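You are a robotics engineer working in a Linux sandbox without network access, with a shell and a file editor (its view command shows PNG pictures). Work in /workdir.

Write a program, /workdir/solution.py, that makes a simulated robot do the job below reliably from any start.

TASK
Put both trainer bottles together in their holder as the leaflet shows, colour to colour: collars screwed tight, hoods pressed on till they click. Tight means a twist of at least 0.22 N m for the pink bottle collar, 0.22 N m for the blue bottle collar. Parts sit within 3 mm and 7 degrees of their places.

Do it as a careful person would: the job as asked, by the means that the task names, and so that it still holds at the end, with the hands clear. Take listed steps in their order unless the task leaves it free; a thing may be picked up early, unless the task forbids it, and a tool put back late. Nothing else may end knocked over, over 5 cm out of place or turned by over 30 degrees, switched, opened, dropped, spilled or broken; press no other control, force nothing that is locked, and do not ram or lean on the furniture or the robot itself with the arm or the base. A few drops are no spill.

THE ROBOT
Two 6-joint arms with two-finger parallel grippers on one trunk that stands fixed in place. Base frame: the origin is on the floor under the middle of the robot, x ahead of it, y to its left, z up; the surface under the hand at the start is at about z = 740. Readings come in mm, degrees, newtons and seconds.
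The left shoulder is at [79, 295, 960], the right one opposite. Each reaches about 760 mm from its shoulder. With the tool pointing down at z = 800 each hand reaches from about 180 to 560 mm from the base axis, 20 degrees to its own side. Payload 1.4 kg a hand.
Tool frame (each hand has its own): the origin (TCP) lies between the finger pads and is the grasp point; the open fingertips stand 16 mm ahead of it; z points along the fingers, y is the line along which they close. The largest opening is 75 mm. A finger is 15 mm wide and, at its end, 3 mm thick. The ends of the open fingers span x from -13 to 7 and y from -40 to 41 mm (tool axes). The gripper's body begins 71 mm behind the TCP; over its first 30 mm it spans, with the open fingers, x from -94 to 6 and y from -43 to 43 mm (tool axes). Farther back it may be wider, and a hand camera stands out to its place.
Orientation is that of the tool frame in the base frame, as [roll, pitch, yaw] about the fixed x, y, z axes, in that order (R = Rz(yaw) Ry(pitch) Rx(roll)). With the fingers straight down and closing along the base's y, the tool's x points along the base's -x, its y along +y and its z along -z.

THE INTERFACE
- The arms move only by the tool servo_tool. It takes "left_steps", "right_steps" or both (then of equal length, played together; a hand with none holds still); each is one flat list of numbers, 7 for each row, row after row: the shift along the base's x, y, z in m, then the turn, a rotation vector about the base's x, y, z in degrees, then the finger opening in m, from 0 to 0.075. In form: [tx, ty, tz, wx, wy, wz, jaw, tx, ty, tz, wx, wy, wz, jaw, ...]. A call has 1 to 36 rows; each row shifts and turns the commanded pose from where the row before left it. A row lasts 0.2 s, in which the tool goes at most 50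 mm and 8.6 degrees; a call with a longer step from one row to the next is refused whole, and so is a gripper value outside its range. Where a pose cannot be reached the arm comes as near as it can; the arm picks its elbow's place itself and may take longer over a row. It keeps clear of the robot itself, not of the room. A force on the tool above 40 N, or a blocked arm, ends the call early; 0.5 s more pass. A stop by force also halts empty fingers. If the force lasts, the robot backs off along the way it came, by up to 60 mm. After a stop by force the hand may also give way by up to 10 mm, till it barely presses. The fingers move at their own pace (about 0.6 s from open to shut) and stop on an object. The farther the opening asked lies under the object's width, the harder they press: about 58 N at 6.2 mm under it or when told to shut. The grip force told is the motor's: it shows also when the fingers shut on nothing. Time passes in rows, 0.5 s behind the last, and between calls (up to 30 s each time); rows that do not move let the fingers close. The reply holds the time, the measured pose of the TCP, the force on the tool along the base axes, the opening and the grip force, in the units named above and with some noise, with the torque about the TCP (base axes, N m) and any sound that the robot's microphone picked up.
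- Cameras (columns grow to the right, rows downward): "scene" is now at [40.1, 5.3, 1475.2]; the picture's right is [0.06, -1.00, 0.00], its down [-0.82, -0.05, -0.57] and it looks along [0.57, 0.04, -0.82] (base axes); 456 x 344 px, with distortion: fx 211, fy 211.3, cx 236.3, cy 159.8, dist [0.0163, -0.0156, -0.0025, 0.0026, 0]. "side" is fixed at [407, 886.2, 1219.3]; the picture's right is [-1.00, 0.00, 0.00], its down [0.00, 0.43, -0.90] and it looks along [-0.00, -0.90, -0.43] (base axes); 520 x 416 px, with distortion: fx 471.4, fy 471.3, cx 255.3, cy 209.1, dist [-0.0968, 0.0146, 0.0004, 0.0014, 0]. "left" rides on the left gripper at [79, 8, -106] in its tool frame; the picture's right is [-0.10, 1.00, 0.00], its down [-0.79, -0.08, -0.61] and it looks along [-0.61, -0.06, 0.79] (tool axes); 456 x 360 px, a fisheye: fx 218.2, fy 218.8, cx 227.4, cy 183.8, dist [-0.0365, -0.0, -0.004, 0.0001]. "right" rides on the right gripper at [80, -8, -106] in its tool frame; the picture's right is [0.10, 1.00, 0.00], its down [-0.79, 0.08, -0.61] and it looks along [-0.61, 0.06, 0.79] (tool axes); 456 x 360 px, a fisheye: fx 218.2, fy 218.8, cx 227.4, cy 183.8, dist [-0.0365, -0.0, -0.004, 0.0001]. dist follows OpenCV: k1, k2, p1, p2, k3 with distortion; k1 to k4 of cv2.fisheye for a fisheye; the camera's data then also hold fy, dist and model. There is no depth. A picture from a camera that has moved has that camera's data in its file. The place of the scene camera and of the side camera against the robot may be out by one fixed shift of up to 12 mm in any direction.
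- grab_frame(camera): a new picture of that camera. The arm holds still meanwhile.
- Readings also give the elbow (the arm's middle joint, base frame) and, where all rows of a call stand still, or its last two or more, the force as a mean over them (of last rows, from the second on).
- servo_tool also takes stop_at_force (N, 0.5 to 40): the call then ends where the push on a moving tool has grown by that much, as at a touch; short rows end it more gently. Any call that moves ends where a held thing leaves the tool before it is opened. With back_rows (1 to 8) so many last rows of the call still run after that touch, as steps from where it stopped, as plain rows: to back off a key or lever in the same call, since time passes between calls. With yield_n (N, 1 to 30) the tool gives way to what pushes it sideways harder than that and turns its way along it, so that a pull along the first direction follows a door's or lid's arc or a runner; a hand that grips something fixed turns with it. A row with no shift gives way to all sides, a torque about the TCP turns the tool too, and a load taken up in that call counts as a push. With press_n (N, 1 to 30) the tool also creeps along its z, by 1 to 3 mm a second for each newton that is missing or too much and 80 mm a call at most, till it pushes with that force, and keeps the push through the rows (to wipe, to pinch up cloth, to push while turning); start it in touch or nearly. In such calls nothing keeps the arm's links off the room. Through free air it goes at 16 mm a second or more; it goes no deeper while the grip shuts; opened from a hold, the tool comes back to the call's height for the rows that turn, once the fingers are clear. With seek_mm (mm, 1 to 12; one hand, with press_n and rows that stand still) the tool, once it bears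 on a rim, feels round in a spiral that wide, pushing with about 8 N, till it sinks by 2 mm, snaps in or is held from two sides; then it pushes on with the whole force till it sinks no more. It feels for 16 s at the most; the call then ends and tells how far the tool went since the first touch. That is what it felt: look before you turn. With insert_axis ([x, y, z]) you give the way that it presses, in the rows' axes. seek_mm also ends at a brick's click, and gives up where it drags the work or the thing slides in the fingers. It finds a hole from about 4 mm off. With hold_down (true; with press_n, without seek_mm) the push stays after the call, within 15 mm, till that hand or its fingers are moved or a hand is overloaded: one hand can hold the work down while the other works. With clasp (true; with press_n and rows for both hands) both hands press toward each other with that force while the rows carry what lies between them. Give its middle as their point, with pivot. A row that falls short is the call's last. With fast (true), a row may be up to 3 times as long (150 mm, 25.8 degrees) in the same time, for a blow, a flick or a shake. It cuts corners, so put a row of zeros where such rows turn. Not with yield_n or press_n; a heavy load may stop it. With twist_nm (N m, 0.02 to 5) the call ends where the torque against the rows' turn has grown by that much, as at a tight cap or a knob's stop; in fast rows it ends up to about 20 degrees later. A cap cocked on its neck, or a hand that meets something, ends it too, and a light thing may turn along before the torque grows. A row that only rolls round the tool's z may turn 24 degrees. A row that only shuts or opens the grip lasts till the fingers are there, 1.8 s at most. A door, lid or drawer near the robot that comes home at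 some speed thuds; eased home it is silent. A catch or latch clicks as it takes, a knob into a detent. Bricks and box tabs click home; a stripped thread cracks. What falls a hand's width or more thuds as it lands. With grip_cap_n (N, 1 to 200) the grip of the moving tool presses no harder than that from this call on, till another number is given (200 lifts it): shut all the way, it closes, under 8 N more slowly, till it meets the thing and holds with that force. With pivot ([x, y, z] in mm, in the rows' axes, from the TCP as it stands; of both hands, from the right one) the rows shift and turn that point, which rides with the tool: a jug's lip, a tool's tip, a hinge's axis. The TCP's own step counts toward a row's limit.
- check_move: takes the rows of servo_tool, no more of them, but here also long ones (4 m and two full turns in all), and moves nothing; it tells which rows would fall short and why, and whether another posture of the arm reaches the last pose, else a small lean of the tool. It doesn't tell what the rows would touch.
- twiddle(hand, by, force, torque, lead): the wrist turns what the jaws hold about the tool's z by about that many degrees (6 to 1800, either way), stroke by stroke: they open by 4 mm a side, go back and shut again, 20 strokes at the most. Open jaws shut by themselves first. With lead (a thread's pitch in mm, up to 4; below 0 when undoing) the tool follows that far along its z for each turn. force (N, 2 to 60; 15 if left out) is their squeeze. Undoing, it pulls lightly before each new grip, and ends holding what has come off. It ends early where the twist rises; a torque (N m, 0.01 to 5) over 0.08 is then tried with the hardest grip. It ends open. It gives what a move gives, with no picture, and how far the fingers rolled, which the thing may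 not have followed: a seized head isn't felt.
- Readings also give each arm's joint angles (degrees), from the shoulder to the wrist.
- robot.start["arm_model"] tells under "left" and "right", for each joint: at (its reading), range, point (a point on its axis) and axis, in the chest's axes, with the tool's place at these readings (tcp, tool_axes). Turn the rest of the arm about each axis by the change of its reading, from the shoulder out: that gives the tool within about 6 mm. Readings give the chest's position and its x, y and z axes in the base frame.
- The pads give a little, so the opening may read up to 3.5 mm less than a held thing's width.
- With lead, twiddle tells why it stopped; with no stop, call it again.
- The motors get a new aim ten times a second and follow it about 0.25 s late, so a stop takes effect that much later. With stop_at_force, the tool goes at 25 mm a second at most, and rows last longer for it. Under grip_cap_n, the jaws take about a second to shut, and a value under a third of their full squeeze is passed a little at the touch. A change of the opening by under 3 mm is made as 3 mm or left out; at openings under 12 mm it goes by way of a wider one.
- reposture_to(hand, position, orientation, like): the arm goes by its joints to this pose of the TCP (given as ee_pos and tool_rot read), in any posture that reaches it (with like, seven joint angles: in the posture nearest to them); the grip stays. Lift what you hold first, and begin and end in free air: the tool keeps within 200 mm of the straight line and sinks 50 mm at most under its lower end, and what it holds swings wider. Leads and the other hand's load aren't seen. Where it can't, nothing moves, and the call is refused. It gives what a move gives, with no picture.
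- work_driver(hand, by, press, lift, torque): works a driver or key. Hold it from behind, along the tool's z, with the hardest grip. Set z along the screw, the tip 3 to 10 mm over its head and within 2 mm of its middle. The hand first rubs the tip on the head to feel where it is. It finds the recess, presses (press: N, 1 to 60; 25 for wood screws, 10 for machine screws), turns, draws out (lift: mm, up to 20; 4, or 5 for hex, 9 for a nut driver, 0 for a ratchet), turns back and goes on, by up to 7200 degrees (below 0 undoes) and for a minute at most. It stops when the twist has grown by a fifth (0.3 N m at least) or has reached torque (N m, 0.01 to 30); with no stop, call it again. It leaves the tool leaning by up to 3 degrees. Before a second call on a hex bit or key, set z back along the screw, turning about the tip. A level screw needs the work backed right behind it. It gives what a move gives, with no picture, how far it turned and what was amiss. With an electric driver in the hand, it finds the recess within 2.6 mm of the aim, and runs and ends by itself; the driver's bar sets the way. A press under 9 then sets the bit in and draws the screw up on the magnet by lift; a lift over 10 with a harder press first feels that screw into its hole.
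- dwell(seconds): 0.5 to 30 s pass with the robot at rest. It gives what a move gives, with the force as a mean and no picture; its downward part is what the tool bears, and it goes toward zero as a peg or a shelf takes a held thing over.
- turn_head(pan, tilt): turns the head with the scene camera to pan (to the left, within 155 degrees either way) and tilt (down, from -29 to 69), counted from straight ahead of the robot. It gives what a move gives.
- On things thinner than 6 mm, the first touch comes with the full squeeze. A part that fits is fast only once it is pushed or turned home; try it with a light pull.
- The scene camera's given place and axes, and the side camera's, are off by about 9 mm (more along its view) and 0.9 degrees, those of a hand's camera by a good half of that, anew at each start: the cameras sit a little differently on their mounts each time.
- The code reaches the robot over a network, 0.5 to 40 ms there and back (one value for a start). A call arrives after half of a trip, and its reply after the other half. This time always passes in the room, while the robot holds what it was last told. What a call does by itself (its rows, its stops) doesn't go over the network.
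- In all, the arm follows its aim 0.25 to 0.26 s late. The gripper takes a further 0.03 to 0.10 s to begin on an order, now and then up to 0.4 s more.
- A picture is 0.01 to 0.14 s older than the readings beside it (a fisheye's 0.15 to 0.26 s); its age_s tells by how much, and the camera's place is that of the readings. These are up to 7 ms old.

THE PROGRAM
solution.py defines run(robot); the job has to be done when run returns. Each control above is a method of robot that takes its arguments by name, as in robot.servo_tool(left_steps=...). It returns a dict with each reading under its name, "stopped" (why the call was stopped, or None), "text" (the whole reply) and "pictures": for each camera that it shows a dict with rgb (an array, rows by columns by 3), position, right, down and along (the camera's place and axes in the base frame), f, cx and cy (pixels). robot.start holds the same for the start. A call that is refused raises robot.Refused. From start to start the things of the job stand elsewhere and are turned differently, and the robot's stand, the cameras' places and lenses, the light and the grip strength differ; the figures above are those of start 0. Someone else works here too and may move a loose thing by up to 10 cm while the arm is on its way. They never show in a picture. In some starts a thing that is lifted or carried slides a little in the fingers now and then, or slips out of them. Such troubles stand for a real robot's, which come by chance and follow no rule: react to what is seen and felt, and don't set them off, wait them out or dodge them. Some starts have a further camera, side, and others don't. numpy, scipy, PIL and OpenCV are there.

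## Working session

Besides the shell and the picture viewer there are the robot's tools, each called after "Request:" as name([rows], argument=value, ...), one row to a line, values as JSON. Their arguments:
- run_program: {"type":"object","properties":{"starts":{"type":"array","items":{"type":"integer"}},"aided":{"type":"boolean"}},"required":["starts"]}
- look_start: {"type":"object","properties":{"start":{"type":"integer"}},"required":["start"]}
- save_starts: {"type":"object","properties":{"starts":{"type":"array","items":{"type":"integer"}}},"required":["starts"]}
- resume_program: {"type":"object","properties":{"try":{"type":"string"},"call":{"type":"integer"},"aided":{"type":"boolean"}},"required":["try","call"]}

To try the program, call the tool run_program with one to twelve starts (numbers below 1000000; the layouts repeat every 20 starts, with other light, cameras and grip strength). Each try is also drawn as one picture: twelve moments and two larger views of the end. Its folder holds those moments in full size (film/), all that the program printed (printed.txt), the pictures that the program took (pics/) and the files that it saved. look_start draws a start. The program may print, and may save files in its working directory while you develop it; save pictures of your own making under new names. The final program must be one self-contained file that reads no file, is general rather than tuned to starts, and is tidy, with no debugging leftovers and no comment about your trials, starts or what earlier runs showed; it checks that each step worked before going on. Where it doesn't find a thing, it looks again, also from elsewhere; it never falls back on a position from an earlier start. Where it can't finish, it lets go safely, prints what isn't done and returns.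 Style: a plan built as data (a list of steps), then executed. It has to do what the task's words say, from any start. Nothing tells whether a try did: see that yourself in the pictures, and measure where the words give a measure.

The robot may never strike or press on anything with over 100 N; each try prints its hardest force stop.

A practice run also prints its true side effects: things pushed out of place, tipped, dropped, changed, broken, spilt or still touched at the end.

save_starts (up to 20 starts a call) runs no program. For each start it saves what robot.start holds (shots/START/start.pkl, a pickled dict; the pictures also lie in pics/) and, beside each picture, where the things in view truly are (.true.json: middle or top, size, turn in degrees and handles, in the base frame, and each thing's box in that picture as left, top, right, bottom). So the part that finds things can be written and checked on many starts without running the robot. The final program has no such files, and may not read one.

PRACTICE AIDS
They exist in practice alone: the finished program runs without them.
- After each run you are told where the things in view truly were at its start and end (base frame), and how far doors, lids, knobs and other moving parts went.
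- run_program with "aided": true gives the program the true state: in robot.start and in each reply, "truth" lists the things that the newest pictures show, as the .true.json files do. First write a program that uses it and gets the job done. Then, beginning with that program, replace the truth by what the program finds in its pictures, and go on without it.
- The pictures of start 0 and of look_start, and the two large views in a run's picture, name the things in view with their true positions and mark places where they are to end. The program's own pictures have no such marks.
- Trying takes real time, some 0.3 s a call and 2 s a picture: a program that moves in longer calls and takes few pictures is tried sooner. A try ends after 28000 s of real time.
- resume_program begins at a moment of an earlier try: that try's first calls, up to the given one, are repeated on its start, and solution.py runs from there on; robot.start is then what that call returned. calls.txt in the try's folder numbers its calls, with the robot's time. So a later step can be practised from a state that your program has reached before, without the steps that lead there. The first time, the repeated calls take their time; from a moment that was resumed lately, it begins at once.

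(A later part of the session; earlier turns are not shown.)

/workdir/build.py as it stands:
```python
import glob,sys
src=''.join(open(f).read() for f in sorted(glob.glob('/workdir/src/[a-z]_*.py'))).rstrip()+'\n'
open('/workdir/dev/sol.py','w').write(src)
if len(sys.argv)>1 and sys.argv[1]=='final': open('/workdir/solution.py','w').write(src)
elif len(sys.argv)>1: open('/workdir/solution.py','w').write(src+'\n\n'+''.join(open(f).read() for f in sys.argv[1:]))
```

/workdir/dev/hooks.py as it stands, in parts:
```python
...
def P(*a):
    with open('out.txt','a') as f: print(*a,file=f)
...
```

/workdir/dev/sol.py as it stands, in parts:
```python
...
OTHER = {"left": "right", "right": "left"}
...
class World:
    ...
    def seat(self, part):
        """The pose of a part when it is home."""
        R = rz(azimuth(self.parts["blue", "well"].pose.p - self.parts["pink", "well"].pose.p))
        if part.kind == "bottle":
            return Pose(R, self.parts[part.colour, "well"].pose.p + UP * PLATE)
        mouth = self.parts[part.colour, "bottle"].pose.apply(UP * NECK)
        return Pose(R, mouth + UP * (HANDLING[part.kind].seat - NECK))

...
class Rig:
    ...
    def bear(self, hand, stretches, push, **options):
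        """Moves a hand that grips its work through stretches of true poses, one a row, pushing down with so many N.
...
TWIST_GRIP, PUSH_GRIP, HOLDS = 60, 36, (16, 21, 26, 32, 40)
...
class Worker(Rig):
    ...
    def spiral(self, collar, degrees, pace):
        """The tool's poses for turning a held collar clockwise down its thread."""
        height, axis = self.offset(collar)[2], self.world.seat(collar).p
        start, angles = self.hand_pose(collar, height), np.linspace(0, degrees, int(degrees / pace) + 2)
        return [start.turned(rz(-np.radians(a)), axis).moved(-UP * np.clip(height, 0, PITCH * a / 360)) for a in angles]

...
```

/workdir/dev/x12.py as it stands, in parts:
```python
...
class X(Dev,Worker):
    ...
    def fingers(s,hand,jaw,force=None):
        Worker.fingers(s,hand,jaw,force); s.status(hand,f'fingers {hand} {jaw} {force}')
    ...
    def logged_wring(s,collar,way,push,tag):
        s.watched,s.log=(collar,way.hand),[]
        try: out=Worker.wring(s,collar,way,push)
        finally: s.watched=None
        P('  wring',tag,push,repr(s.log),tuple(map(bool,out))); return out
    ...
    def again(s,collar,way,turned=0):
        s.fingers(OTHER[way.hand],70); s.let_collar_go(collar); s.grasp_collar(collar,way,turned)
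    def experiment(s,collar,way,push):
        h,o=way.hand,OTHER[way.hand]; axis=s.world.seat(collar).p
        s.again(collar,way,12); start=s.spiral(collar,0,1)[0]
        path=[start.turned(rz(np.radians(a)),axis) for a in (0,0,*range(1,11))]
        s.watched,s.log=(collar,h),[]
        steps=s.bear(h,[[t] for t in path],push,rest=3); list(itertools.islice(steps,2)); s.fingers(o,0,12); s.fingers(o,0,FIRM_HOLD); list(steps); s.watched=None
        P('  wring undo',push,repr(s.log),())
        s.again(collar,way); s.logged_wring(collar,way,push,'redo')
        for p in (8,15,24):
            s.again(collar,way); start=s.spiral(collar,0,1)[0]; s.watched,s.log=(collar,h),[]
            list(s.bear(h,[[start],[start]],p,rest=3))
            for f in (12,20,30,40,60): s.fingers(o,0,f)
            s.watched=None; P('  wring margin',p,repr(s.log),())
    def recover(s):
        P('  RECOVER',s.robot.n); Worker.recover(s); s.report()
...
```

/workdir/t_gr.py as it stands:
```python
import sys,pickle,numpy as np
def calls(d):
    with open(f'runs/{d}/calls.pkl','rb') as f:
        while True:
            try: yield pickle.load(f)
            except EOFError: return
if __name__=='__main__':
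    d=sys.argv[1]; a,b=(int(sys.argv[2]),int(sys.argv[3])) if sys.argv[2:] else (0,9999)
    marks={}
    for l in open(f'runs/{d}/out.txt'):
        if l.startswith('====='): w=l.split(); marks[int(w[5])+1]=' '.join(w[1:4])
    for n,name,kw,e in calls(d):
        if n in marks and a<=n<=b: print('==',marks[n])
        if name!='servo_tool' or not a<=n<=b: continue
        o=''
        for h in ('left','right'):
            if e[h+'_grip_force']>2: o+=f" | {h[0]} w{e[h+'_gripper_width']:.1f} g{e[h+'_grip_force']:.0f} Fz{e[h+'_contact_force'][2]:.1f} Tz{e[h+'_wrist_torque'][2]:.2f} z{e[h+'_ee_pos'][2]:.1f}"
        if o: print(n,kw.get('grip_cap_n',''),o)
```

```bash
cd /workdir; cat t_mock.py; cat /tmp/t_dev.py; cat t_wg.py; cat t_st2.py; cat t_all.sh
```

```text
"""Kinematic mock with perfect sight: python3 t_mock.py layout [dx dy] [-v]"""
import sys,os,pickle,time,traceback; sys.path.insert(0,'/workdir'); sys.path.insert(0,'/workdir/dev')
import numpy as np, sol as S, tl
from sol import *
from tools import truth_poses
from scipy.spatial.transform import Rotation
V='-v' in sys.argv; R='-r' in sys.argv; os.makedirs('/tmp/mockpics',exist_ok=True)
COL=dict(pink=(225,120,140),blue=(50,110,185),green=(70,170,100),yellow=(225,185,90),white=(232,232,230),dark=(30,30,30))
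class Mock:
    class Refused(Exception): pass
    def __init__(s,n,shift):
        s.start=pickle.load(open(f'/workdir/shots/{n}/start.pkl','rb')); s.pose={h:read_pose(s.start,h) for h in SIDE}; s.jaw={h:75 for h in SIDE}; s.t=0; s.calls=0; s.pics=0
        tp=truth_poses(tl.truth(n)); s.T={k:sorted(v,key=lambda t:-t.p[1]*(1 if k[0]=='pink' else -1))[0] for k,v in tp.items()}
        for c in COLOURS: s.T[c,'well']=s.T[c,'well'].moved(np.r_[shift,0])
        s.arm={h:Arm(h,s.start) for h in SIDE}; s.held={h:None for h in SIDE}; s.left=dict(pink=430.,blue=700.); s.wind=dict.fromkeys(COLOURS,0.); s.on=set(); s.heard=None; s.snapped=set(); s.push=dict.fromkeys(SIDE,0); s.worst=(99,)
        s.cap=dict.fromkeys(SIDE,12); s.cmd=dict(s.pose); s.pen=(0,); s.side=0; s.peak=dict.fromkeys(COLOURS,0.); s.discs=[Pose(np.eye(3),s.T[c,'ring'].p) for c in COLOURS]
    def tool(s,h): return s.arm[h].tool(inverse(h,s.pose[h]))
    def seat(s,k): return s.T[k[0],'well'].p+UP*(PLATE+HANDLING[k[1]].seat)
    def reply(s):
        r=dict(stopped=None,time_s=s.t,text='',heard=s.heard); s.heard=None
        for h,p in s.pose.items():
            q=np.degrees(inverse(h,p)); g=SIDE[h]; k=s.held[h] and s.held[h][0]
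            r.update({h+'_ee_pos':list(p.p),h+'_tool_rot':list(Rotation.from_matrix(p.R).as_euler('xyz',degrees=True)),h+'_joint angles':[-g*q[0],q[1],0,q[2],q[3],90-g*q[4],-g*q[5]],
              h+'_gripper_width':HANDLING[k[1]].width-1-(.08*(s.cap[h]-12) if k[1]=='bottle' else 0) if k else s.jaw[h],h+'_grip_force':15*bool(k),h+'_contact_force':[0,0,s.push[h]],h+'_wrist_torque':[0,0,s.wind[k[0]]*(1 if k[1]=='collar' else -1) if k else 0]})
        return r
    def row(s,h,r):
        before=s.tool(h); s.pose[h]=s.cmd[h]=s.cmd[h].nudged(np.r_[np.radians(r[3:6]),r[:3]*1000]); s.jaw[h]=r[6]*1000
        q=inverse(h,s.pose[h]); assert joint_room(q)>-4.5,('unreachable row',h,q)
        tool=s.tool(h); s.push[h]=0
        if s.held[h] and s.held[h][0][1] in ('hood','collar') and norm((s.T[s.held[h][0]].p-s.seat(s.held[h][0]))[:2])<3 and s.T[s.held[h][0]].p[2]<s.seat(s.held[h][0])[2]+7:
            k,place=s.held[h]; c=k[0]; t,pts,ax=forward(h,q); Jt=np.cross(ax,t.apply(PINCH)-pts)/1000
            at=lambda F:(s.arm[h].tool(q+COMPLIANCE*(Jt@F))@place).p
            A=np.array([at(e)-at(0*e) for e in np.eye(3)]).T
            for _ in range(2):
                floor=s.seat(k)+UP*(s.left[c]/120 if k[1]=='collar' else 3*(c not in s.snapped))
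                F=np.linalg.solve(A+.15*np.diag([1,1,0]),floor-at(np.zeros(3)))
                if F[2]<0: F=np.r_[np.linalg.solve(A[:2,:2]+.15*np.eye(2),(floor-at(np.zeros(3)))[:2]),0]
                if k[1]=='hood' and F[2]>17 and c not in s.snapped: s.snapped.add(c); s.heard='snap'
            s.side=max(s.side,round(norm(F[:2]),1)); s.push[h]=F[2]; s.pose[h]=forward(h,q+COMPLIANCE*(Jt@F))[0]; tool=s.tool(h)
        B=np.array([(x,side*(max(s.jaw[h],HANDLING[s.held[h][0][1]].width if s.held[h] else 0)/2+y),z) for side in (1,-1) for z in np.arange(15,-60,-3.) for x in np.linspace(FINGER_FRONT,np.interp(z,*FINGER_BACK),5) for y in (0.8,np.interp(z,*FINGER_THICKNESS))])
        for k,P in s.T.items():
            if not(s.held[h] and s.held[h][0]==k) and s.jaw[h]>=s.was[h] and s.jaw[h]>12 or s.held[h] and s.held[h][0]!=k:
                if norm(P.p-tool.p)<250:
                    X=P.local(tool.apply(B)); n=int((SHAPES[k[1]].solid(X)>0).sum())
                    if n: s.pen=max(s.pen,(n,k,s.calls))
        if s.held[h]:
            k,place=s.held[h]; c=k[0]
            if s.jaw[h]>HANDLING[k[1]].width:
                s.held[h]=None; s.wind[c]=0
                if norm((s.T[k].p-s.seat(k))[:2])<3:
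                    s.on.add(k); s.T[k]=Pose(rz(s.T[k].yaw),s.seat(k)+UP*(s.left[c]/120*(k[1]=='collar')+3*(k[1]=='hood' and c not in s.snapped)))
            elif k[1]=='collar' and norm((s.T[k].p-s.seat(k))[:2])<3 and s.T[k].p[2]<s.seat(k)[2]+7:
                d=-np.degrees(before.gap(tool)[2]); used=min(max(d,0),s.left[c]); s.left[c]-=used; d-=used
                if s.held[OTHER[h]]: s.wind[c]+=d/30; s.peak[c]=max(s.peak[c],s.wind[c])
                else:
                    assert d>-.5 or s.peak[c]>.22,('unscrews',d)
                    for kk in ('bottle','ring'): s.T[c,kk]=Pose(rz(-np.radians(d))@s.T[c,kk].R,s.T[c,kk].p)
                s.T[k]=Pose(rz(s.T[k].yaw),s.seat(k)+UP*s.left[c]/120)
            elif k not in s.on or k[1]!='bottle': s.T[k]=tool@place
        else:
            for k,P in s.T.items():
                if k[1]!='well' and s.jaw[h]<HANDLING[k[1]].width and s.was[h]>HANDLING[k[1]].width:
                    d=P.local(tool.apply(PINCH))
                    if norm(d[:2])<3 and abs(d[2]-HANDLING[k[1]].grasp+9*(k[1]=='bottle'))<(11 if k[1]=='bottle' else 3): s.held[h]=k,tool.inverse()@P
        s.was=dict(s.jaw)
    was=dict(left=75,right=75)
    def servo_tool(s,**kw):
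        rows={h:np.reshape(kw[h+'_steps'],(-1,7)) for h in SIDE if h+'_steps' in kw}; n=len(next(iter(rows.values()))); assert 0<n<=36
        for h in rows: s.cap[h]=min(60,kw.get('grip_cap_n',s.cap[h]))
        for i in range(n):
            for h,R in rows.items():
                assert np.linalg.norm(R[i,:3])<=.05 and np.linalg.norm(R[i,3:6])<=8.6,R[i]
                s.row(h,R[i])
            B=[np.r_[placed(s.tool(h),gripper_balls(max(s.jaw[h],53*bool(s.held[h])))),link_balls(s.arm[h],inverse(h,s.pose[h]))] for h in SIDE]
            s.worst=min(s.worst,(round(gap(*B),1),s.calls))
        s.t+=n*.2+.5; s.calls+=1
        return s.reply()
    cache={}
    def grab_frame(s,camera):
        s.pics+=1; s.t+=.3; s.calls+=1
        if not R: return dict(pictures={camera:s.start['pictures'][camera]})
        arm=s.arm[camera]; cam=s.tool(camera)@arm.mount(); lens=arm.lens; rep=s.reply(); width=lambda h:rep[h+'_gripper_width']
        if camera not in s.cache: v,u=np.indices(lens.size); s.cache[camera]=lens.rays(np.c_[u.ravel(),v.ravel()].astype(float))
        local=s.cache[camera]; rays=local@cam.R.T; key=camera,round(width(camera))
        if key not in s.cache:
            m=arm.gripper_mask(key[1],3).ravel(); d=np.full(len(rays),np.inf); d[m]=first_hit(Gripper(key[1]),Pose(np.eye(3),np.zeros(3)),arm.mount().p,local[m]@arm.mount().R.T)[0]; s.cache[key]=d
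        depth=s.cache[key].copy(); im=np.where(np.isfinite(depth)[:,None],np.float32([30,30,30]),np.float32([170,172,165]))
        things=[(Gripper(width(OTHER[camera])),s.tool(OTHER[camera]),'dark')]+[(DISC,P,'white') for P in s.discs]
        for k,P in s.T.items():
            part=Part(k[1],k[0],P)
            for h in SIDE:
                if s.held[h] and s.held[h][0]==k: s.arm[h].jaw=width(h); part.arm=s.arm[h]; part.place=s.held[h][1]
            things.append((part.shape,P,part.paint))
        for shape,P,paint in things:
            d,what=first_hit(shape,P,cam.p,rays); k=np.nonzero(d<depth)[0]; depth[k]=d[k]; im[k]=COL[paint]
            if shape is SHAPES['bottle']: z=P.local(cam.p+rays[k]*d[k,None])[:,2]; im[k[(z<66.4)|(z>78.6)]]=COL['white']
        im=cv2.GaussianBlur(im.reshape(*lens.size,3),(0,0),.7)+np.random.default_rng(s.pics).normal(0,1.5,(*lens.size,3))
        im=np.clip(im,0,255).astype(np.uint8); cv2.imwrite(f'/tmp/mockpics/{s.calls:04d}.png',im[::-1,::-1,::-1]) if V else 0
        return dict(pictures={camera:dict(rgb=im)})
def main(n,shift,hook=None):
    os.chdir('/workdir'); m=Mock(n,shift)
    def sync(w):
        for k,p in w.parts.items():
            T=m.T[k]
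            if p.place is not None and k[1]!='ring' and T.lean<15: T=Pose(T.R@rz(p.pose.yaw-T.yaw),T.p)
            p.place=p.arm.tool().inverse()@T if p.arm else T
    def observe(w,shot,parts=None): sync(w); return {p:1. for p in w.known()}
    def survey(s):
        s.tour(np.zeros(3)); sync(s.world); s.world.note_fixtures()
    def calib(w,shots): w.cov[:54,:54]=np.diag(np.r_[Arm.SPREAD,Arm.SPREAD]**2)*np.diag(np.tile(np.r_[np.full(21,.01),np.ones(6)],2))
    if R: S.World.calibrate=calib
    else: S.Rig.survey=survey; S.World.observe=observe; S.World.refit=lambda w,*a:(sync(w),True)[1]; S.World.find=lambda w,*a:sync(w)
    if hook: hook(m)
    for name in ('fit','screw_down','tighten','align','check'):
        def wrapd(f,name=name):
            def g(s,part):
                t,c=m.t,time.process_time()
                try: f(s,part)
                except Stuck:
                    if V: traceback.print_exc()
                    raise
                finally:
                    if V: print(f'  {name} {part}: {m.t-t:.0f} s, cpu {time.process_time()-c:.1f}',m.worst,flush=True)
            return g
        setattr(S.Worker,name,wrapd(getattr(S.Worker,name)))
    t0=time.time(); print('== layout',n,shift,[m.T[c,'well'].p[:2].round() for c in COLOURS],flush=True)
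    S.run(m); print('   t',round(m.t),'calls',m.calls,'pics',m.pics,'cpu',round(time.time()-t0),'on',len(m.on),'snap',len(m.snapped),{c:round(v,2) for c,v in m.peak.items()},'ring err',[round(np.degrees(wrap(m.T[c,'ring'].yaw-m.T[c,'well'].yaw,np.pi)),1) for c in COLOURS],'gap',m.worst,'pen',m.pen,'side',m.side,flush=True)
if __name__=='__main__':
    a=[float(v) for v in sys.argv[1:] if v not in('-v','-r')]; main(int(a[0]),a[1:3] or [0,0])
import sys,os; sys.path.insert(0,'/workdir'); sys.argv=['x','0']
import importlib.util
spec=importlib.util.spec_from_file_location('sol','/workdir/solution.py'); m=importlib.util.module_from_spec(spec); sys.modules['sol']=m; spec.loader.exec_module(m)
import t_mock as M
def hook(mm): os.makedirs('/tmp/devrun3',exist_ok=True); os.chdir('/tmp/devrun3')
M.main(3,[0,0],hook)
import sys,re,glob
for d in sorted(glob.glob(f'runs/{sys.argv[1]}_*')):
    if sys.argv[2:] and d.split('start')[1] not in sys.argv[2:]: continue
    print(d)
    for l in open(d+'/out.txt'):
        if l.startswith('  wring'):
            v=eval(l[l.index('['):l.rindex(']')+1]); w=l.split(); u=v[2:]
            print(f"  {w[1]:6s} p{float(w[2]):.0f} Fz {sum(x[3] for x in u)/len(u):4.1f} rel {v[0][6]}->{v[-1][6]} w",*[x[1] for x in (u if w[1]=='margin' else u[:2]+u[-1:])],*(() if w[1]=='margin' else ('T',*[f"{x[4]*100:.0f}/{x[5]*100:.0f}" for x in u[2:]])),l[l.rindex(']')+1:].strip().replace('True','T').replace('False','F'))
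        elif 'FAIL' in l or 'HEARD' in l: print(l.rstrip()[:150])
import sys,re,glob,numpy as np
from t_gr import calls
for d in sorted(glob.glob(f'runs/{sys.argv[1]}_*')):
    C={n:(name,kw,e) for n,name,kw,e in calls(d[5:])}; print(d)
    col='pink' if int(d[-2:])//3%2==0 else 'blue'; k=0
    for l in open(d+'/out.txt'):
        if l.startswith(('  wring std','  wring margin')):
            k+=1
            if k>3 and 'margin' not in l: continue
            v=eval(l[l.index('['):l.rindex(']')+1]); n=v[3][0]; name,kw,e=C[n]; o='left' if 'left_steps' in kw else 'right'; h='left' if o=='right' else 'right'; out=''
            z0=C[v[1][0]][2][h+'_ee_pos'][2]
            for x in v[1:7 if 'margin' in l else 4]:
                e=C[x[0]][2]; T=e['truth']; b=[t for t in T if col+' trainer' in t['name']][0]; near=lambda key:[t for t in T if key in t['name'] and np.hypot(*(np.array(t['centre'])-b['centre'])[:2])<15]
                zz=np.mean([np.array(near(k)[0]['foot_top_z'])-r for k,r in (('trainer',(748,860)),('handle',(781,844)),('straw',(775,872)),('teat',(861,901)),('collar',(844.5,870))) if near(k)])
                out+=f" | w{x[1]:.1f} g{x[2]:2.0f} F{x[3]:4.1f} dz{e[h+'_ee_pos'][2]-z0:4.1f} s{zz:4.1f}"
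            print(' ',l.split()[1][:3],l.split()[2][:2],out)
cd /workdir; rm -rf /tmp/mock; mkdir -p /tmp/mock; export OMP_NUM_THREADS=1 OPENBLAS_NUM_THREADS=1
(seq 0 19 | xargs -P2 -I{} sh -c 'python3 t_mock.py {} > /tmp/mock/{}.txt 2>&1'); for i in $(seq 0 19); do sed 's/np.float64//g;s/array//g' /tmp/mock/$i.txt | grep -v "^Both" | tail -6 | tr '\n' ' ' | cut -c1-400; echo; done
```

```bash
cd /workdir; python3 build.py; timeout 300 python3 t_mock.py 3; python3 t_wg.py 021 84 86 88 90 | cut -c1-220
```

```text
== layout 3 [0, 0] [array([358.,  92.]), array([470.,  27.])]
Both bottles are put together.
   t 759 calls 671 pics 281 cpu 28 on 12 snap 2 {'pink': np.float64(0.4), 'blue': np.float64(0.4)} ring err [np.float64(-0.0), np.float64(0.0)] gap (np.float64(15.7), 151) pen (0,) side 10.6
runs/021_start84
  FAIL fit pink teat the pink teat has left the hand
  std    p15 Fz 17.2 rel 140->140 w 50.9 51.6 51.6 T (F, T)
  std    p21 Fz 16.0 rel 140->140 w 51.1 51.6 51.6 T (F, T)
  std    p27 Fz 22.9 rel 141->141 w 51.8 51.6 51.6 T (F, T)
  FAIL tighten pink collar the pink collar does not get tight
  FAIL tighten pink collar the pink bottle is not where it was
  std    p15 Fz 15.7 rel 141->141 w 51.6 52.1 52.1 T (F, T)
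  std    p21 Fz 15.8 rel 141->142 w 51.6 51.8 51.8 T (F, T)
  std    p27 Fz 20.2 rel 142->142 w 51.8 51.6 51.6 T (F, T)
  FAIL tighten pink collar the pink collar does not get tight
runs/021_start86
  std    p15 Fz 13.5 rel 342->323 w 52.5 50.7 50.7 T 8/-1 7/7 5/4 9/9 6/5 7/8 6/2 (F, F)
  std    p15 Fz 13.7 rel 323->305 w 53.4 50.7 50.7 T 4/-1 5/5 1/5 12/1 11/9 10/11 7/4 (F, F)
  std    p15 Fz 13.7 rel 305->287 w 52.5 51.0 51.0 T 6/8 15/6 8/8 8/10 10/9 7/5 9/4 (F, F)
  std    p15 Fz 10.2 rel 286->286 w 53.1 52.8 52.8 T (F, T)
  std    p21 Fz 18.5 rel 287->267 w 53.1 51.0 50.7 T 6/2 11/11 5/2 6/1 10/3 10/6 10/6 (F, F)
  std    p21 Fz 19.2 rel 267->256 w 53.4 51.0 50.7 T 6/5 8/9 10/11 18/14 25/20 44/32 69/59 (T, F)
  undo   p21 Fz 19.7 rel 256->265 w 52.8 50.7 50.7 T -5/0 -6/-4 -10/-6 -9/-5 -10/-8 -9/-7 -5/-2 -12/-11 -5/-2 -5/-8 ()
  redo   p21 Fz 18.3 rel 266->256 w 53.4 51.0 50.7 T 5/10 13/10 12/4 13/6 67/56 (T, F)
  margin p8 Fz  6.9 rel 256->257 w 52.5 52.5 52.5 52.2 52.2 ()
  margin p15 Fz 12.2 rel 257->258 w 52.5 52.5 52.2 52.2 51.9 ()
  margin p24 Fz 19.7 rel 257->258 w 52.2 51.3 50.1 49.5 51.6 ()
runs/021_start88
  std    p15 Fz 10.9 rel 247->228 w 51.0 49.3 49.3 T 11/7 15/6 13/4 12/5 12/6 15/10 11/-2 (F, F)
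  std    p15 Fz 11.6 rel 227->208 w 51.5 49.6 49.6 T 14/4 10/7 13/4 13/11 12/2 12/6 10/5 (F, F)
  std    p15 Fz  8.9 rel 209->209 w 52.1 51.8 51.8 T (F, T)
  std    p21 Fz 15.2 rel 210->190 w 51.8 49.3 49.3 T 10/6 12/12 10/6 12/10 13/5 8/-3 8/5 (F, F)
  std    p21 Fz 16.3 rel 190->172 w 51.8 49.6 49.6 T 7/5 3/-0 12/7 6/5 16/11 11/13 10/8 (F, F)
  std    p21 Fz 17.2 rel 172->169 w 51.8 49.6 49.6 T 7/8 34/28 47/42 (T, F)
  undo   p21 Fz 13.6 rel 169->177 w 52.1 51.8 49.8 T 7/5 -11/-1 -2/0 -2/0 -4/-2 1/6 -7/2 -10/0 -3/-4 -10/-8 ()
  redo   p21 Fz 14.0 rel 177->169 w 52.1 49.8 49.8 T 10/-0 7/13 9/6 48/42 (T, F)
  margin p8 Fz  6.3 rel 168->168 w 51.5 51.2 51.0 50.7 50.4 ()
  margin p15 Fz 10.3 rel 168->169 w 49.0 48.7 48.2 47.9 47.6 ()
  margin p24 Fz 16.1 rel 170->171 w 47.6 46.8 45.4 44.5 45.6 ()
runs/021_start90
  std    p15 Fz 12.4 rel 167->167 w 52.5 52.8 52.8 T (F, T)
  std    p21 Fz 18.7 rel 168->167 w 53.1 52.1 52.5 T 31/23 (F, T)
  std    p27 Fz 21.2 rel 167->150 w 52.1 49.5 49.2 T 8/7 10/8 3/-1 8/-3 5/3 9/7 8/4 (F, F)
  std    p27 Fz 20.8 rel 150->132 w 52.1 49.2 48.8 T 17/13 2/4 12/12 12/17 11/13 6/1 11/6 (F, F)
  std    p27 Fz 19.3 rel 132->119 w 51.8 49.2 49.2 T 9/-1 16/7 7/2 10/-1 11/12 28/24 27/24 31/31 44/32 (F, F)
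  std    p27 Fz 22.0 rel 119->119 w 51.8 48.8 48.8 T 54/47 (T, F)
  undo   p27 Fz 20.9 rel 119->128 w 51.5 48.8 48.8 T -10/-11 -8/-5 -9/-4 -3/-3 -8/2 -9/-0 -7/-3 -13/-3 -6/1 -10/-5 ()
  redo   p27 Fz 21.5 rel 127->119 w 51.2 48.8 48.8 T 4/-3 12/4 14/15 14/7 57/52 (T, F)
  margin p8 Fz  6.4 rel 120->120 w 51.8 51.5 51.5 51.5 51.2 ()
  margin p15 Fz 13.5 rel 119->119 w 51.8 51.5 48.8 49.2 50.8 ()
  margin p24 Fz 21.0 rel 119->120 w 51.5 50.5 48.8 50.8 51.2 ()
```

```bash
cd /workdir; python3 t_st2.py 021 | cut -c1-230 | head -70
```

```text
runs/021_start84
  std 15  | w68.4 g 0 F14.5 dz 0.0 s-1.6 | w50.9 g10 F14.2 dz-0.2 s-1.6 | w51.6 g33 F20.2 dz 1.1 s 0.1
  std 21  | w69.6 g 0 F17.0 dz 0.0 s-1.8 | w51.1 g 9 F16.1 dz-0.1 s-1.8 | w51.6 g32 F15.8 dz 1.2 s-0.1
  std 27  | w69.6 g 0 F21.8 dz 0.0 s-1.8 | w51.8 g12 F20.0 dz-0.2 s-1.9 | w51.6 g31 F25.8 dz 0.3 s-0.6
runs/021_start85
  std 15  | w69.0 g 0 F11.3 dz 0.0 s-1.8 | w52.7 g 8 F11.3 dz-0.1 s-1.8 | w52.7 g31 F13.4 dz 1.0 s-0.1
  std 21  | w69.7 g 0 F15.9 dz 0.0 s-1.6 | w52.9 g 8 F16.6 dz-0.2 s-1.6 | w52.2 g35 F20.5 dz 0.5 s-0.5
  std 27  | w70.2 g 0 F20.7 dz 0.0 s-1.6 | w52.7 g 9 F18.9 dz-0.3 s-1.8 | w52.4 g32 F23.9 dz 0.7 s-0.2
runs/021_start86
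  std 15  | w68.1 g 0 F12.6 dz 0.0 s-1.6 | w52.5 g 9 F11.9 dz 0.0 s-1.6 | w50.7 g26 F14.5 dz 0.0 s-1.6
  std 15  | w69.9 g 0 F11.6 dz 0.0 s-1.8 | w53.4 g 8 F12.7 dz 0.0 s-1.8 | w50.7 g27 F14.0 dz 0.1 s-1.8
  std 15  | w69.9 g 0 F13.6 dz 0.0 s-1.9 | w52.5 g11 F13.7 dz-0.2 s-2.1 | w51.0 g27 F15.3 dz-0.1 s-1.9
  mar 8  | w69.9 g 0 F 5.4 dz 0.0 s-1.1 | w52.5 g14 F 6.7 dz 0.1 s-1.1 | w52.5 g16 F 6.3 dz 0.1 s-1.1 | w52.5 g27 F 9.9 dz 0.2 s-1.1 | w52.2 g33 F 5.7 dz 0.3 s-0.9 | w52.2 g55 F 5.9 dz 0.0 s-1.1
  mar 15  | w70.2 g 0 F12.2 dz 0.0 s-2.2 | w52.5 g15 F12.5 dz 0.0 s-2.4 | w52.5 g17 F12.2 dz 0.0 s-2.4 | w52.2 g27 F12.6 dz 0.0 s-2.4 | w52.2 g33 F12.1 dz 0.0 s-2.4 | w51.9 g55 F11.6 dz 0.1 s-2.4
  mar 24  | w69.9 g 0 F18.6 dz 0.0 s-2.5 | w52.2 g14 F18.4 dz 0.0 s-2.6 | w51.3 g16 F17.3 dz 0.0 s-2.8 | w50.1 g27 F19.1 dz 0.0 s-2.8 | w49.5 g32 F21.1 dz 0.0 s-2.6 | w51.6 g56 F22.5 dz 1.7 s-0.6
runs/021_start87
  std 15  | w67.8 g 0 F 9.6 dz 0.0 s-1.9 | w52.2 g 9 F10.8 dz 0.0 s-2.0 | w52.8 g30 F16.0 dz 1.3 s-0.1
  std 21  | w69.8 g 0 F16.4 dz 0.0 s-2.2 | w51.8 g11 F16.7 dz-0.2 s-2.4 | w52.2 g35 F20.5 dz 1.0 s-0.1
  std 27  | w70.4 g 0 F17.9 dz 0.0 s-2.1 | w50.9 g 9 F16.6 dz-0.1 s-2.4 | w50.6 g33 F22.5 dz-1.1 s-0.1
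runs/021_start88
  std 15  | w68.6 g 0 F11.7 dz 0.0 s-1.6 | w51.0 g11 F10.2 dz-0.1 s-1.6 | w49.3 g27 F10.2 dz-0.1 s-1.8
  std 15  | w70.3 g 0 F12.7 dz 0.0 s-1.8 | w51.5 g10 F11.0 dz 0.0 s-1.9 | w49.6 g28 F11.5 dz 0.0 s-1.8
  std 15  | w69.4 g 0 F11.5 dz 0.0 s-2.1 | w52.1 g13 F 9.1 dz 0.2 s-1.8 | w51.8 g29 F 8.7 dz 0.3 s-1.8
  mar 8  | w69.7 g 0 F 4.3 dz 0.0 s-1.2 | w51.5 g12 F 5.2 dz 0.0 s-1.2 | w51.2 g19 F 6.4 dz 0.0 s-1.4 | w51.0 g30 F 5.6 dz 0.0 s-0.9 | w50.7 g39 F 8.1 dz 0.0 s-0.9 | w50.4 g49 F 6.4 dz 0.1 s-0.8
  mar 15  | w70.3 g 0 F 7.5 dz 0.0 s-1.6 | w49.0 g11 F10.3 dz-0.3 s-1.9 | w48.7 g19 F 9.3 dz-0.2 s-1.6 | w48.2 g29 F10.9 dz-0.2 s-1.6 | w47.9 g39 F11.0 dz-0.3 s-1.8 | w47.6 g50 F 9.8 dz-0.3 s-1.6
  mar 24  | w69.7 g 0 F15.8 dz 0.0 s-2.5 | w47.6 g 9 F16.0 dz 0.3 s-2.5 | w46.8 g17 F16.8 dz 0.3 s-2.5 | w45.4 g28 F14.5 dz 0.3 s-2.5 | w44.5 g37 F13.7 dz 0.3 s-2.5 | w45.6 g51 F19.5 dz 1.5 s-0.8
runs/021_start89
  std 15  | w68.2 g 0 F12.0 dz 0.0 s-2.2 | w52.3 g10 F11.9 dz 0.0 s-2.4 | w52.3 g30 F11.0 dz 1.4 s-0.1
  std 21  | w70.2 g 0 F15.2 dz 0.0 s-2.2 | w51.9 g11 F16.3 dz 0.1 s-2.4 | w51.9 g31 F17.9 dz 0.9 s-0.1
  std 27  | w69.8 g 0 F20.4 dz 0.0 s-2.4 | w51.9 g11 F21.1 dz-0.1 s-2.5 | w51.5 g33 F24.1 dz 0.3 s-0.1
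runs/021_start90
  std 15  | w68.3 g 0 F12.8 dz 0.0 s-1.9 | w52.5 g10 F13.8 dz 0.0 s-2.1 | w52.8 g33 F11.0 dz 1.5 s-0.1
  std 21  | w69.6 g 0 F16.0 dz 0.0 s-2.0 | w53.1 g 7 F17.1 dz-0.1 s-2.1 | w52.1 g34 F16.5 dz 0.8 s-0.3
  std 27  | w70.6 g 0 F20.3 dz 0.0 s-2.1 | w52.1 g12 F19.4 dz 0.3 s-2.1 | w49.5 g29 F20.8 dz 0.2 s-2.1
  mar 8  | w69.6 g 0 F 4.7 dz 0.0 s-1.4 | w51.8 g13 F 5.5 dz 0.0 s-1.4 | w51.5 g16 F 8.9 dz 0.1 s-1.1 | w51.5 g31 F 5.7 dz 0.1 s-1.1 | w51.5 g31 F 7.3 dz 0.1 s-1.1 | w51.2 g53 F 4.7 dz 0.1 s-1.1
  mar 15  | w70.3 g 0 F13.4 dz 0.0 s-2.8 | w51.8 g12 F11.9 dz 0.1 s-2.6 | w51.5 g16 F11.5 dz 0.1 s-2.6 | w48.8 g29 F13.3 dz 0.0 s-2.6 | w49.2 g30 F14.4 dz 0.0 s-2.8 | w50.8 g54 F16.3 dz 1.7 s-0.6
  mar 24  | w70.0 g 0 F18.8 dz 0.0 s-2.8 | w51.5 g12 F18.3 dz 0.1 s-2.9 | w50.5 g16 F19.9 dz 0.2 s-3.0 | w48.8 g27 F20.5 dz 0.3 s-2.8 | w50.8 g37 F24.3 dz 0.6 s-0.7 | w51.2 g54 F22.1 dz 0.5 s-0.1
runs/021_start91
  std 15  | w68.0 g 0 F10.1 dz 0.0 s-1.6 | w51.7 g 7 F12.9 dz-0.1 s-1.6 | w50.8 g34 F15.2 dz 0.6 s-0.7
  std 21  | w69.7 g 0 F14.9 dz 0.0 s-1.4 | w51.1 g 9 F13.8 dz 0.0 s-1.6 | w50.8 g32 F15.2 dz 0.5 s-0.3
  std 27  | w69.8 g 0 F20.9 dz 0.0 s-1.6 | w51.1 g10 F20.3 dz 0.1 s-1.9 | w50.4 g36 F23.9 dz-0.2 s-0.7
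runs/021_start92
  std 15  | w68.6 g 0 F 8.6 dz 0.0 s-1.6 | w52.1 g10 F10.2 dz-0.1 s-1.6 | w52.5 g33 F13.3 dz 0.9 s-0.1
  std 21  | w70.6 g 0 F17.6 dz 0.0 s-1.8 | w52.5 g12 F18.3 dz 0.0 s-1.8 | w52.1 g33 F19.2 dz 0.7 s-0.6
  std 27  | w70.3 g 0 F22.2 dz 0.0 s-1.6 | w52.5 g13 F23.0 dz-0.1 s-1.8 | w52.5 g33 F22.2 dz 0.7 s-0.2
runs/021_start93
  std 15  | w68.8 g 0 F12.3 dz 0.0 s-0.9 | w52.2 g12 F14.4 dz-0.1 s-0.9 | w50.6 g29 F 8.6 dz 0.0 s-0.9
  mar 8  | w69.7 g 0 F 4.5 dz 0.0 s-0.8 | w52.2 g12 F 6.6 dz 0.0 s-0.9 | w51.5 g18 F10.4 dz 0.0 s-0.9 | w50.6 g26 F 8.5 dz 0.0 s-0.9 | w52.4 g50 F 5.3 dz 0.4 s 0.1 | w52.7 g52 F10.4 dz 0.5 s 0.1
  mar 15  | w69.7 g 0 F10.5 dz 0.0 s-0.9 | w52.4 g11 F12.5 dz-0.1 s-0.9 | w51.5 g17 F12.6 dz-0.2 s-1.1 | w50.8 g27 F14.4 dz-0.1 s-0.9 | w52.7 g52 F13.7 dz 0.7 s 0.1 | w52.7 g52 F15.9 dz 0.7 s 0.1
  mar 24  | w69.7 g 0 F17.8 dz 0.0 s-0.9 | w52.2 g11 F15.3 dz 0.0 s-1.1 | w51.5 g16 F18.0 dz 0.0 s-1.1 | w50.6 g27 F17.6 dz 0.0 s-0.9 | w52.7 g52 F21.8 dz 0.6 s-0.1 | w52.7 g52 F20.4 dz 0.5 s 0.1
runs/021_start94
  std 15  | w68.8 g 0 F10.8 dz 0.0 s-1.9 | w52.8 g 9 F 9.1 dz-0.1 s-1.9 | w52.1 g36 F11.6 dz 1.2 s-0.7
  std 21  | w70.1 g 0 F17.3 dz 0.0 s-1.9 | w52.5 g11 F16.1 dz-0.1 s-2.0 | w52.2 g33 F16.3 dz 1.7 s-0.2
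  std 27  | w70.3 g 0 F20.4 dz 0.0 s-1.9 | w51.6 g 9 F18.8 dz-0.1 s-2.1 | w50.9 g32 F22.0 dz 0.5 s-0.1
runs/021_start95
  std 15  | w68.2 g 0 F12.4 dz 0.0 s-1.6 | w52.1 g10 F11.4 dz 0.0 s-1.6 | w52.4 g33 F10.1 dz 1.2 s 0.1
  std 21  | w70.4 g 0 F18.1 dz 0.0 s-1.6 | w52.4 g10 F15.3 dz 0.0 s-1.6 | w52.7 g34 F17.4 dz 1.0 s 0.1
  std 27  | w69.4 g 0 F20.7 dz 0.0 s-1.6 | w52.7 g13 F20.3 dz-0.1 s-1.8 | w52.7 g33 F18.7 dz 0.6 s-0.1
```

```bash
cd /workdir; python3 - <<'E'
s=open('dev/x12.py').read()
a=s.index("    def experiment(s,collar,way,push):"); b=s.index("    def recover(s):")
s=s[:a]+'''    def experiment(s,collar,way,push):
        h,o=way.hand,OTHER[way.hand]; axis=s.world.seat(collar).p
        s.again(collar,way); start=s.spiral(collar,0,1)[0]; s.watched,s.log=(collar,h),[]
        list(s.bear(h,[[start],[start]],push,rest=3))
        for f in HOLDS+(60,): s.fingers(o,0,f)
        s.watched=None; P('  wring margin',push,repr(s.log),())
        s.again(collar,way); s.logged_wring(collar,way,10,'low')
        s.again(collar,way); s.logged_wring(collar,way,push,'redo')
'''+s[b:]
s=s.replace("CAP=700","CAP=620")
open('dev/x13.py','w').write(s)
E
python3 build.py dev/hooks.py dev/x13.py; rm -rf /tmp/devrun3; timeout 500 python3 /tmp/t_dev.py; grep -a "wring\|FAIL" /tmp/devrun3/out.txt | cut -c1-400; sed -n 1,140p src/e_planner.py
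```

```text
== layout 3 [0, 0] [array([358.,  92.]), array([470.,  27.])]
left 0 t 459.10000000000247 calls 399
   t 459 calls 399 pics 138 cpu 16 on 6 snap 0 {'pink': 0.0, 'blue': np.float64(0.4)} ring err [np.float64(-58.0), np.float64(-45.0)] gap (np.float64(15.5), 147) pen (0,) side 10.6
  wring std 23.0 [(301, np.float64(68.5), 0, np.float64(55.48523711311763), 0.0, -0.0, None), (302, np.float64(68.5), 0, np.float64(43.283255663217425), 0.0, -0.0, None), (303, 51.68, 15, np.float64(43.283255663217425), 0.0, -0.0, None), (304, 51.68, 15, np.float64(41.856269314330035), 0.1, 0.1, None), (305, 51.68, 15, np.float64(40.495569180165624), 0.2, 0.2, None), (306, 51.68, 15, np.float64(42
  wring margin 23.0 [(329, np.float64(70.0), 0, np.float64(55.48523739112082), 0.0, -0.0, None), (330, np.float64(70.0), 0, np.float64(43.28325590071763), 0.0, -0.0, None), (331, 51.68, 15, np.float64(43.28325590071763), 0.0, -0.0, None), (332, 51.28, 15, np.float64(43.28325590071763), 0.0, -0.0, None), (333, 50.88, 15, np.float64(43.28325590071763), 0.0, -0.0, None), (334, 50.4, 15, np.float64(43
  wring low 10 [(344, np.float64(70.0), 0, np.float64(18.394609931267997), 0.0, -0.0, None), (345, np.float64(70.0), 0, np.float64(10.908069472746739), 0.0, -0.0, None), (346, 51.68, 15, np.float64(10.908069472746739), 0.0, -0.0, None), (347, 51.68, 15, np.float64(10.745041088334673), 0.1, 0.1, None), (348, 51.68, 15, np.float64(10.586491369304058), 0.2, 0.2, None), (349, 51.68, 15, np.float64(10.
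  wring redo 23.0 [(372, np.float64(70.0), 0, np.float64(55.48541549716721), 0.0, -0.0, None), (373, np.float64(70.0), 0, np.float64(43.283451379008184), 0.0, -0.0, None), (374, 51.68, 15, np.float64(43.283451379008184), 0.0, -0.0, None), (375, 51.68, 15, np.float64(41.85646693963014), 0.1, 0.1, None), (376, 51.68, 15, np.float64(40.49576694254423), 0.2, 0.2, None), (377, 51.68, 15, np.float64(42.
# ---------------------------------------------------------------- keeping clear

PLATFORM_EDGE, PLATFORM_TOP, MAST = 172., 865., (-30., 50.)
CLEAR, LINK_MARGIN, NEAREST_WRIST, OWN_ARM = 14., 10., 70., 53.
JOINT_SWEEP, EASY_ELBOW = np.array([1, 1, 1, .6, .5, .3]), np.radians(34.)
TILTS = (0, 10, 20, 30, 38, 46, 54, 62, 70)
SIDE_GRIPS = ((-50, 18), (-56, 14), (-62, 8), (-68, 2))
SIDE_APPROACH, SIDE_DEPTH, SHORT_STROKE = 50., 3., 20
PINCH = np.array([1.5, 0., 10.5])
REST_POSTURE = np.array([25., 0., 100., 60., 0., 0.])


@dataclass(frozen=True)
class Handling:
    """How a kind of part is taken and put on; heights in mm."""
    grasp: float      # of the pinch over the part's foot
    width: float      # of the part between the fingers
    force: float      # of the grip, N
    lift: float       # till it is free of what it stood on
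    seat: float       # of its foot over the bottle's, when it is home
    clear: float      # over the seat, where it is free to move sideways
    mouth: float      # over the seat, where it has to be in line
    drop: float       # over the seat, where it is let go
    rest: float       # over the seat, the most at which it counts as on
    rim: float        # over the seat, of what it has to meet


HANDLING = dict(
    bottle=Handling(grasp=74, width=53, force=20, lift=55, seat=0, clear=20, mouth=20, drop=2, rest=8, rim=20),
    ring=Handling(grasp=3, width=52, force=15, lift=65, seat=90, clear=22, mouth=22, drop=5, rest=12, rim=22),
    straw=Handling(grasp=97, width=14.5, force=12, lift=65, seat=26.6, clear=86, mouth=6, drop=0, rest=3, rim=86),
    teat=Handling(grasp=33, width=11, force=7, lift=45, seat=114.2, clear=10, mouth=6, drop=1, rest=4, rim=8),
    collar=Handling(grasp=13, width=51.5, force=20, lift=45, seat=96.2, clear=58, mouth=21, drop=4, rest=11, rim=20),
    hood=Handling(grasp=14, width=51.5, force=15, lift=45, seat=115.2, clear=39, mouth=7, drop=0, rest=4.5, rim=8),
)


class Stuck(Exception):
    """A step did not work out."""


def gripper_balls(jaw):
    """Balls (x, y, z, radius) that cover a gripper and its camera, in the tool frame."""
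    balls = [(x, y, -78, 19) for x in (-76, -44, -12) for y in (-26, 0, 26)]
    balls += [(-44, 0, -105, 33), (-44, 0, -138, 35), (82, 0, -112, 18), (50, 0, -110, 8), (15, 0, -110, 8)]
    for z, side in itertools.product((14, 7, -2, -12, -24, -36, -49, -62), (1, -1)):
        half, back = np.interp(z, *FINGER_THICKNESS) / 2, np.interp(z, *FINGER_BACK) - 12 * (z < -55)
        for x in np.linspace(FINGER_FRONT - half, back + min(half, 5), int((FINGER_FRONT - back) / 14) + 2):
            balls.append((x, side * (jaw / 2 + half), z, half))
    return np.array(balls)


def part_balls(part):
    """Small balls round a part, in its own frame."""
    shape, angle = part.shape, np.linspace(0, 2 * np.pi, 10, endpoint=False)
    balls = [np.c_[r * np.cos(angle), r * np.sin(angle), z + 0 * angle, 2 + 0 * angle]
             for r, z in shape.corners[cv2.convexHull(shape.corners.astype(np.float32), returnPoints=False)[:, 0]]]
    if shape.handle is not None:
        balls += [[(flip * r, 0, z, 6)] for r, z in shape.handle for flip in (1, -1)]
    return np.concatenate(balls)


def placed(pose, balls):
    return np.c_[pose.apply(balls[:, :3]), balls[:, 3]]


def load_balls(world, arm):
    return [placed(part.place, part_balls(part)) for part in world.known() if part.arm is arm]


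def link_balls(arm, q):
    _, points, axes = forward(arm.hand, q + arm.bend(q))
    kink = points[2] + rz(q[0]) @ ry(q[1] + q[2]) @ [FOREARM[0], 0, 40]
    line = np.linspace(0, 1, 5)[:, None]
    centres = np.r_[points[1] + line * (points[2] - points[1]), kink + line * (points[3] - kink),
                    [points[4], points[4] - 60 * axes[4]]]
    return np.c_[centres + arm.x[Arm.FOOT], np.r_[[48] * 5, [42] * 5, 40, 42]]


def arm_balls(arm, q, body):
    """Balls round a whole arm, as the other arm has to respect them."""
    return np.r_[placed(arm.tool(q), body), link_balls(arm, q) + [0, 0, 0, LINK_MARGIN]]


def gap(a, b):
    return (cdist(a[:, :3], b[:, :3]) - a[:, 3:] - b[:, 3]).min()


def gap_to_line(balls, a, b):
    along = np.clip((balls[:, :3] - a) @ (b - a) / norm(b - a) ** 2, 0, 1)
    return (norm(balls[:, :3] - a - along[:, None] * (b - a)) - balls[:, 3]).min()


def columns(part):
    """Upright cylinders (x, y, radius, top) that cover a part."""
    pose, shape = part.pose, part.shape
    if pose.lean > 15:
        balls = placed(pose, part_balls(part))
        return [(x, y, 12, z + r) for x, y, z, r in balls]
    found = [(*pose.p[:2], shape.radius, pose.p[2] + dict(straw=88, teat=20).get(part.kind, shape.top)),
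             (*pose.p[:2], 8, pose.p[2] + shape.top)]
    if shape.handle is not None:
        found += [(*pose.apply(np.array([flip * r, 0, 0]))[:2], 6, pose.p[2] + z)
                  for r, z in ((32, 7), (41, 6), (50, -4)) for flip in (1, -1)]
    return found


class Space:
    """Measures the room round an arm; without are parts that it may touch, others are the other arm's postures."""

    def __init__(self, world, hand, jaw, without=(), others=None, loaded=True):
        self.arm, other = world.arms[hand], world.arms[OTHER[hand]]
        self.body = gripper_balls(jaw)
        self.load = load_balls(world, self.arm) if loaded else []
        standing_parts = [p for p in world.known() if not p.arm and p not in without]
        self.columns = np.array([c for p in standing_parts for c in columns(p)] + [(0, 0, 0, 0)]
                                + [stand for part, stand in world.stands.items() if part not in without])
        self.trays, self.back = list(world.trays.values()), world.back
        other_body = np.concatenate([gripper_balls(other.jaw)] + load_balls(world, other))
        postures = [other.q] if others is None else others
        self.other = np.concatenate([arm_balls(other, q, other_body) for q in postures] + [np.zeros((1, 4))])

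    def to_things(self, balls):
        aside = norm(balls[:, None, :2] - self.columns[:, :2]) - self.columns[:, 2]
        above = balls[:, 2:3] - self.columns[:, 3]
        gaps = np.hypot(np.maximum(aside, 0), np.maximum(above, 0)) + np.minimum(np.maximum(aside, above), 0)
        return (gaps.min(1) - balls[:, 3]).min()

    def to_rims(self, balls):
        on_trays = np.array([tray.local(balls[:, :3]) for tray in self.trays]).reshape(-1, len(balls), 3)
        aside, above = abs((abs(on_trays[..., :2]) - TRAY_HALF).max(2)) - 2, on_trays[..., 2] - TRAY_RIM
        return (np.hypot(np.maximum(aside, 0), np.maximum(above, 0)) - balls[:, 3]).min(initial=np.inf)

    def to_own_arm(self, q):
        tool, points, _ = forward(self.arm.hand, q)
        return gap_to_line(placed(tool, self.body), points[1], points[2]) - OWN_ARM

    def clearance(self, q):
        """The least distance of the hand and its load from anything, less a margin for what is known roughly."""
        tool = self.arm.tool(q)
```

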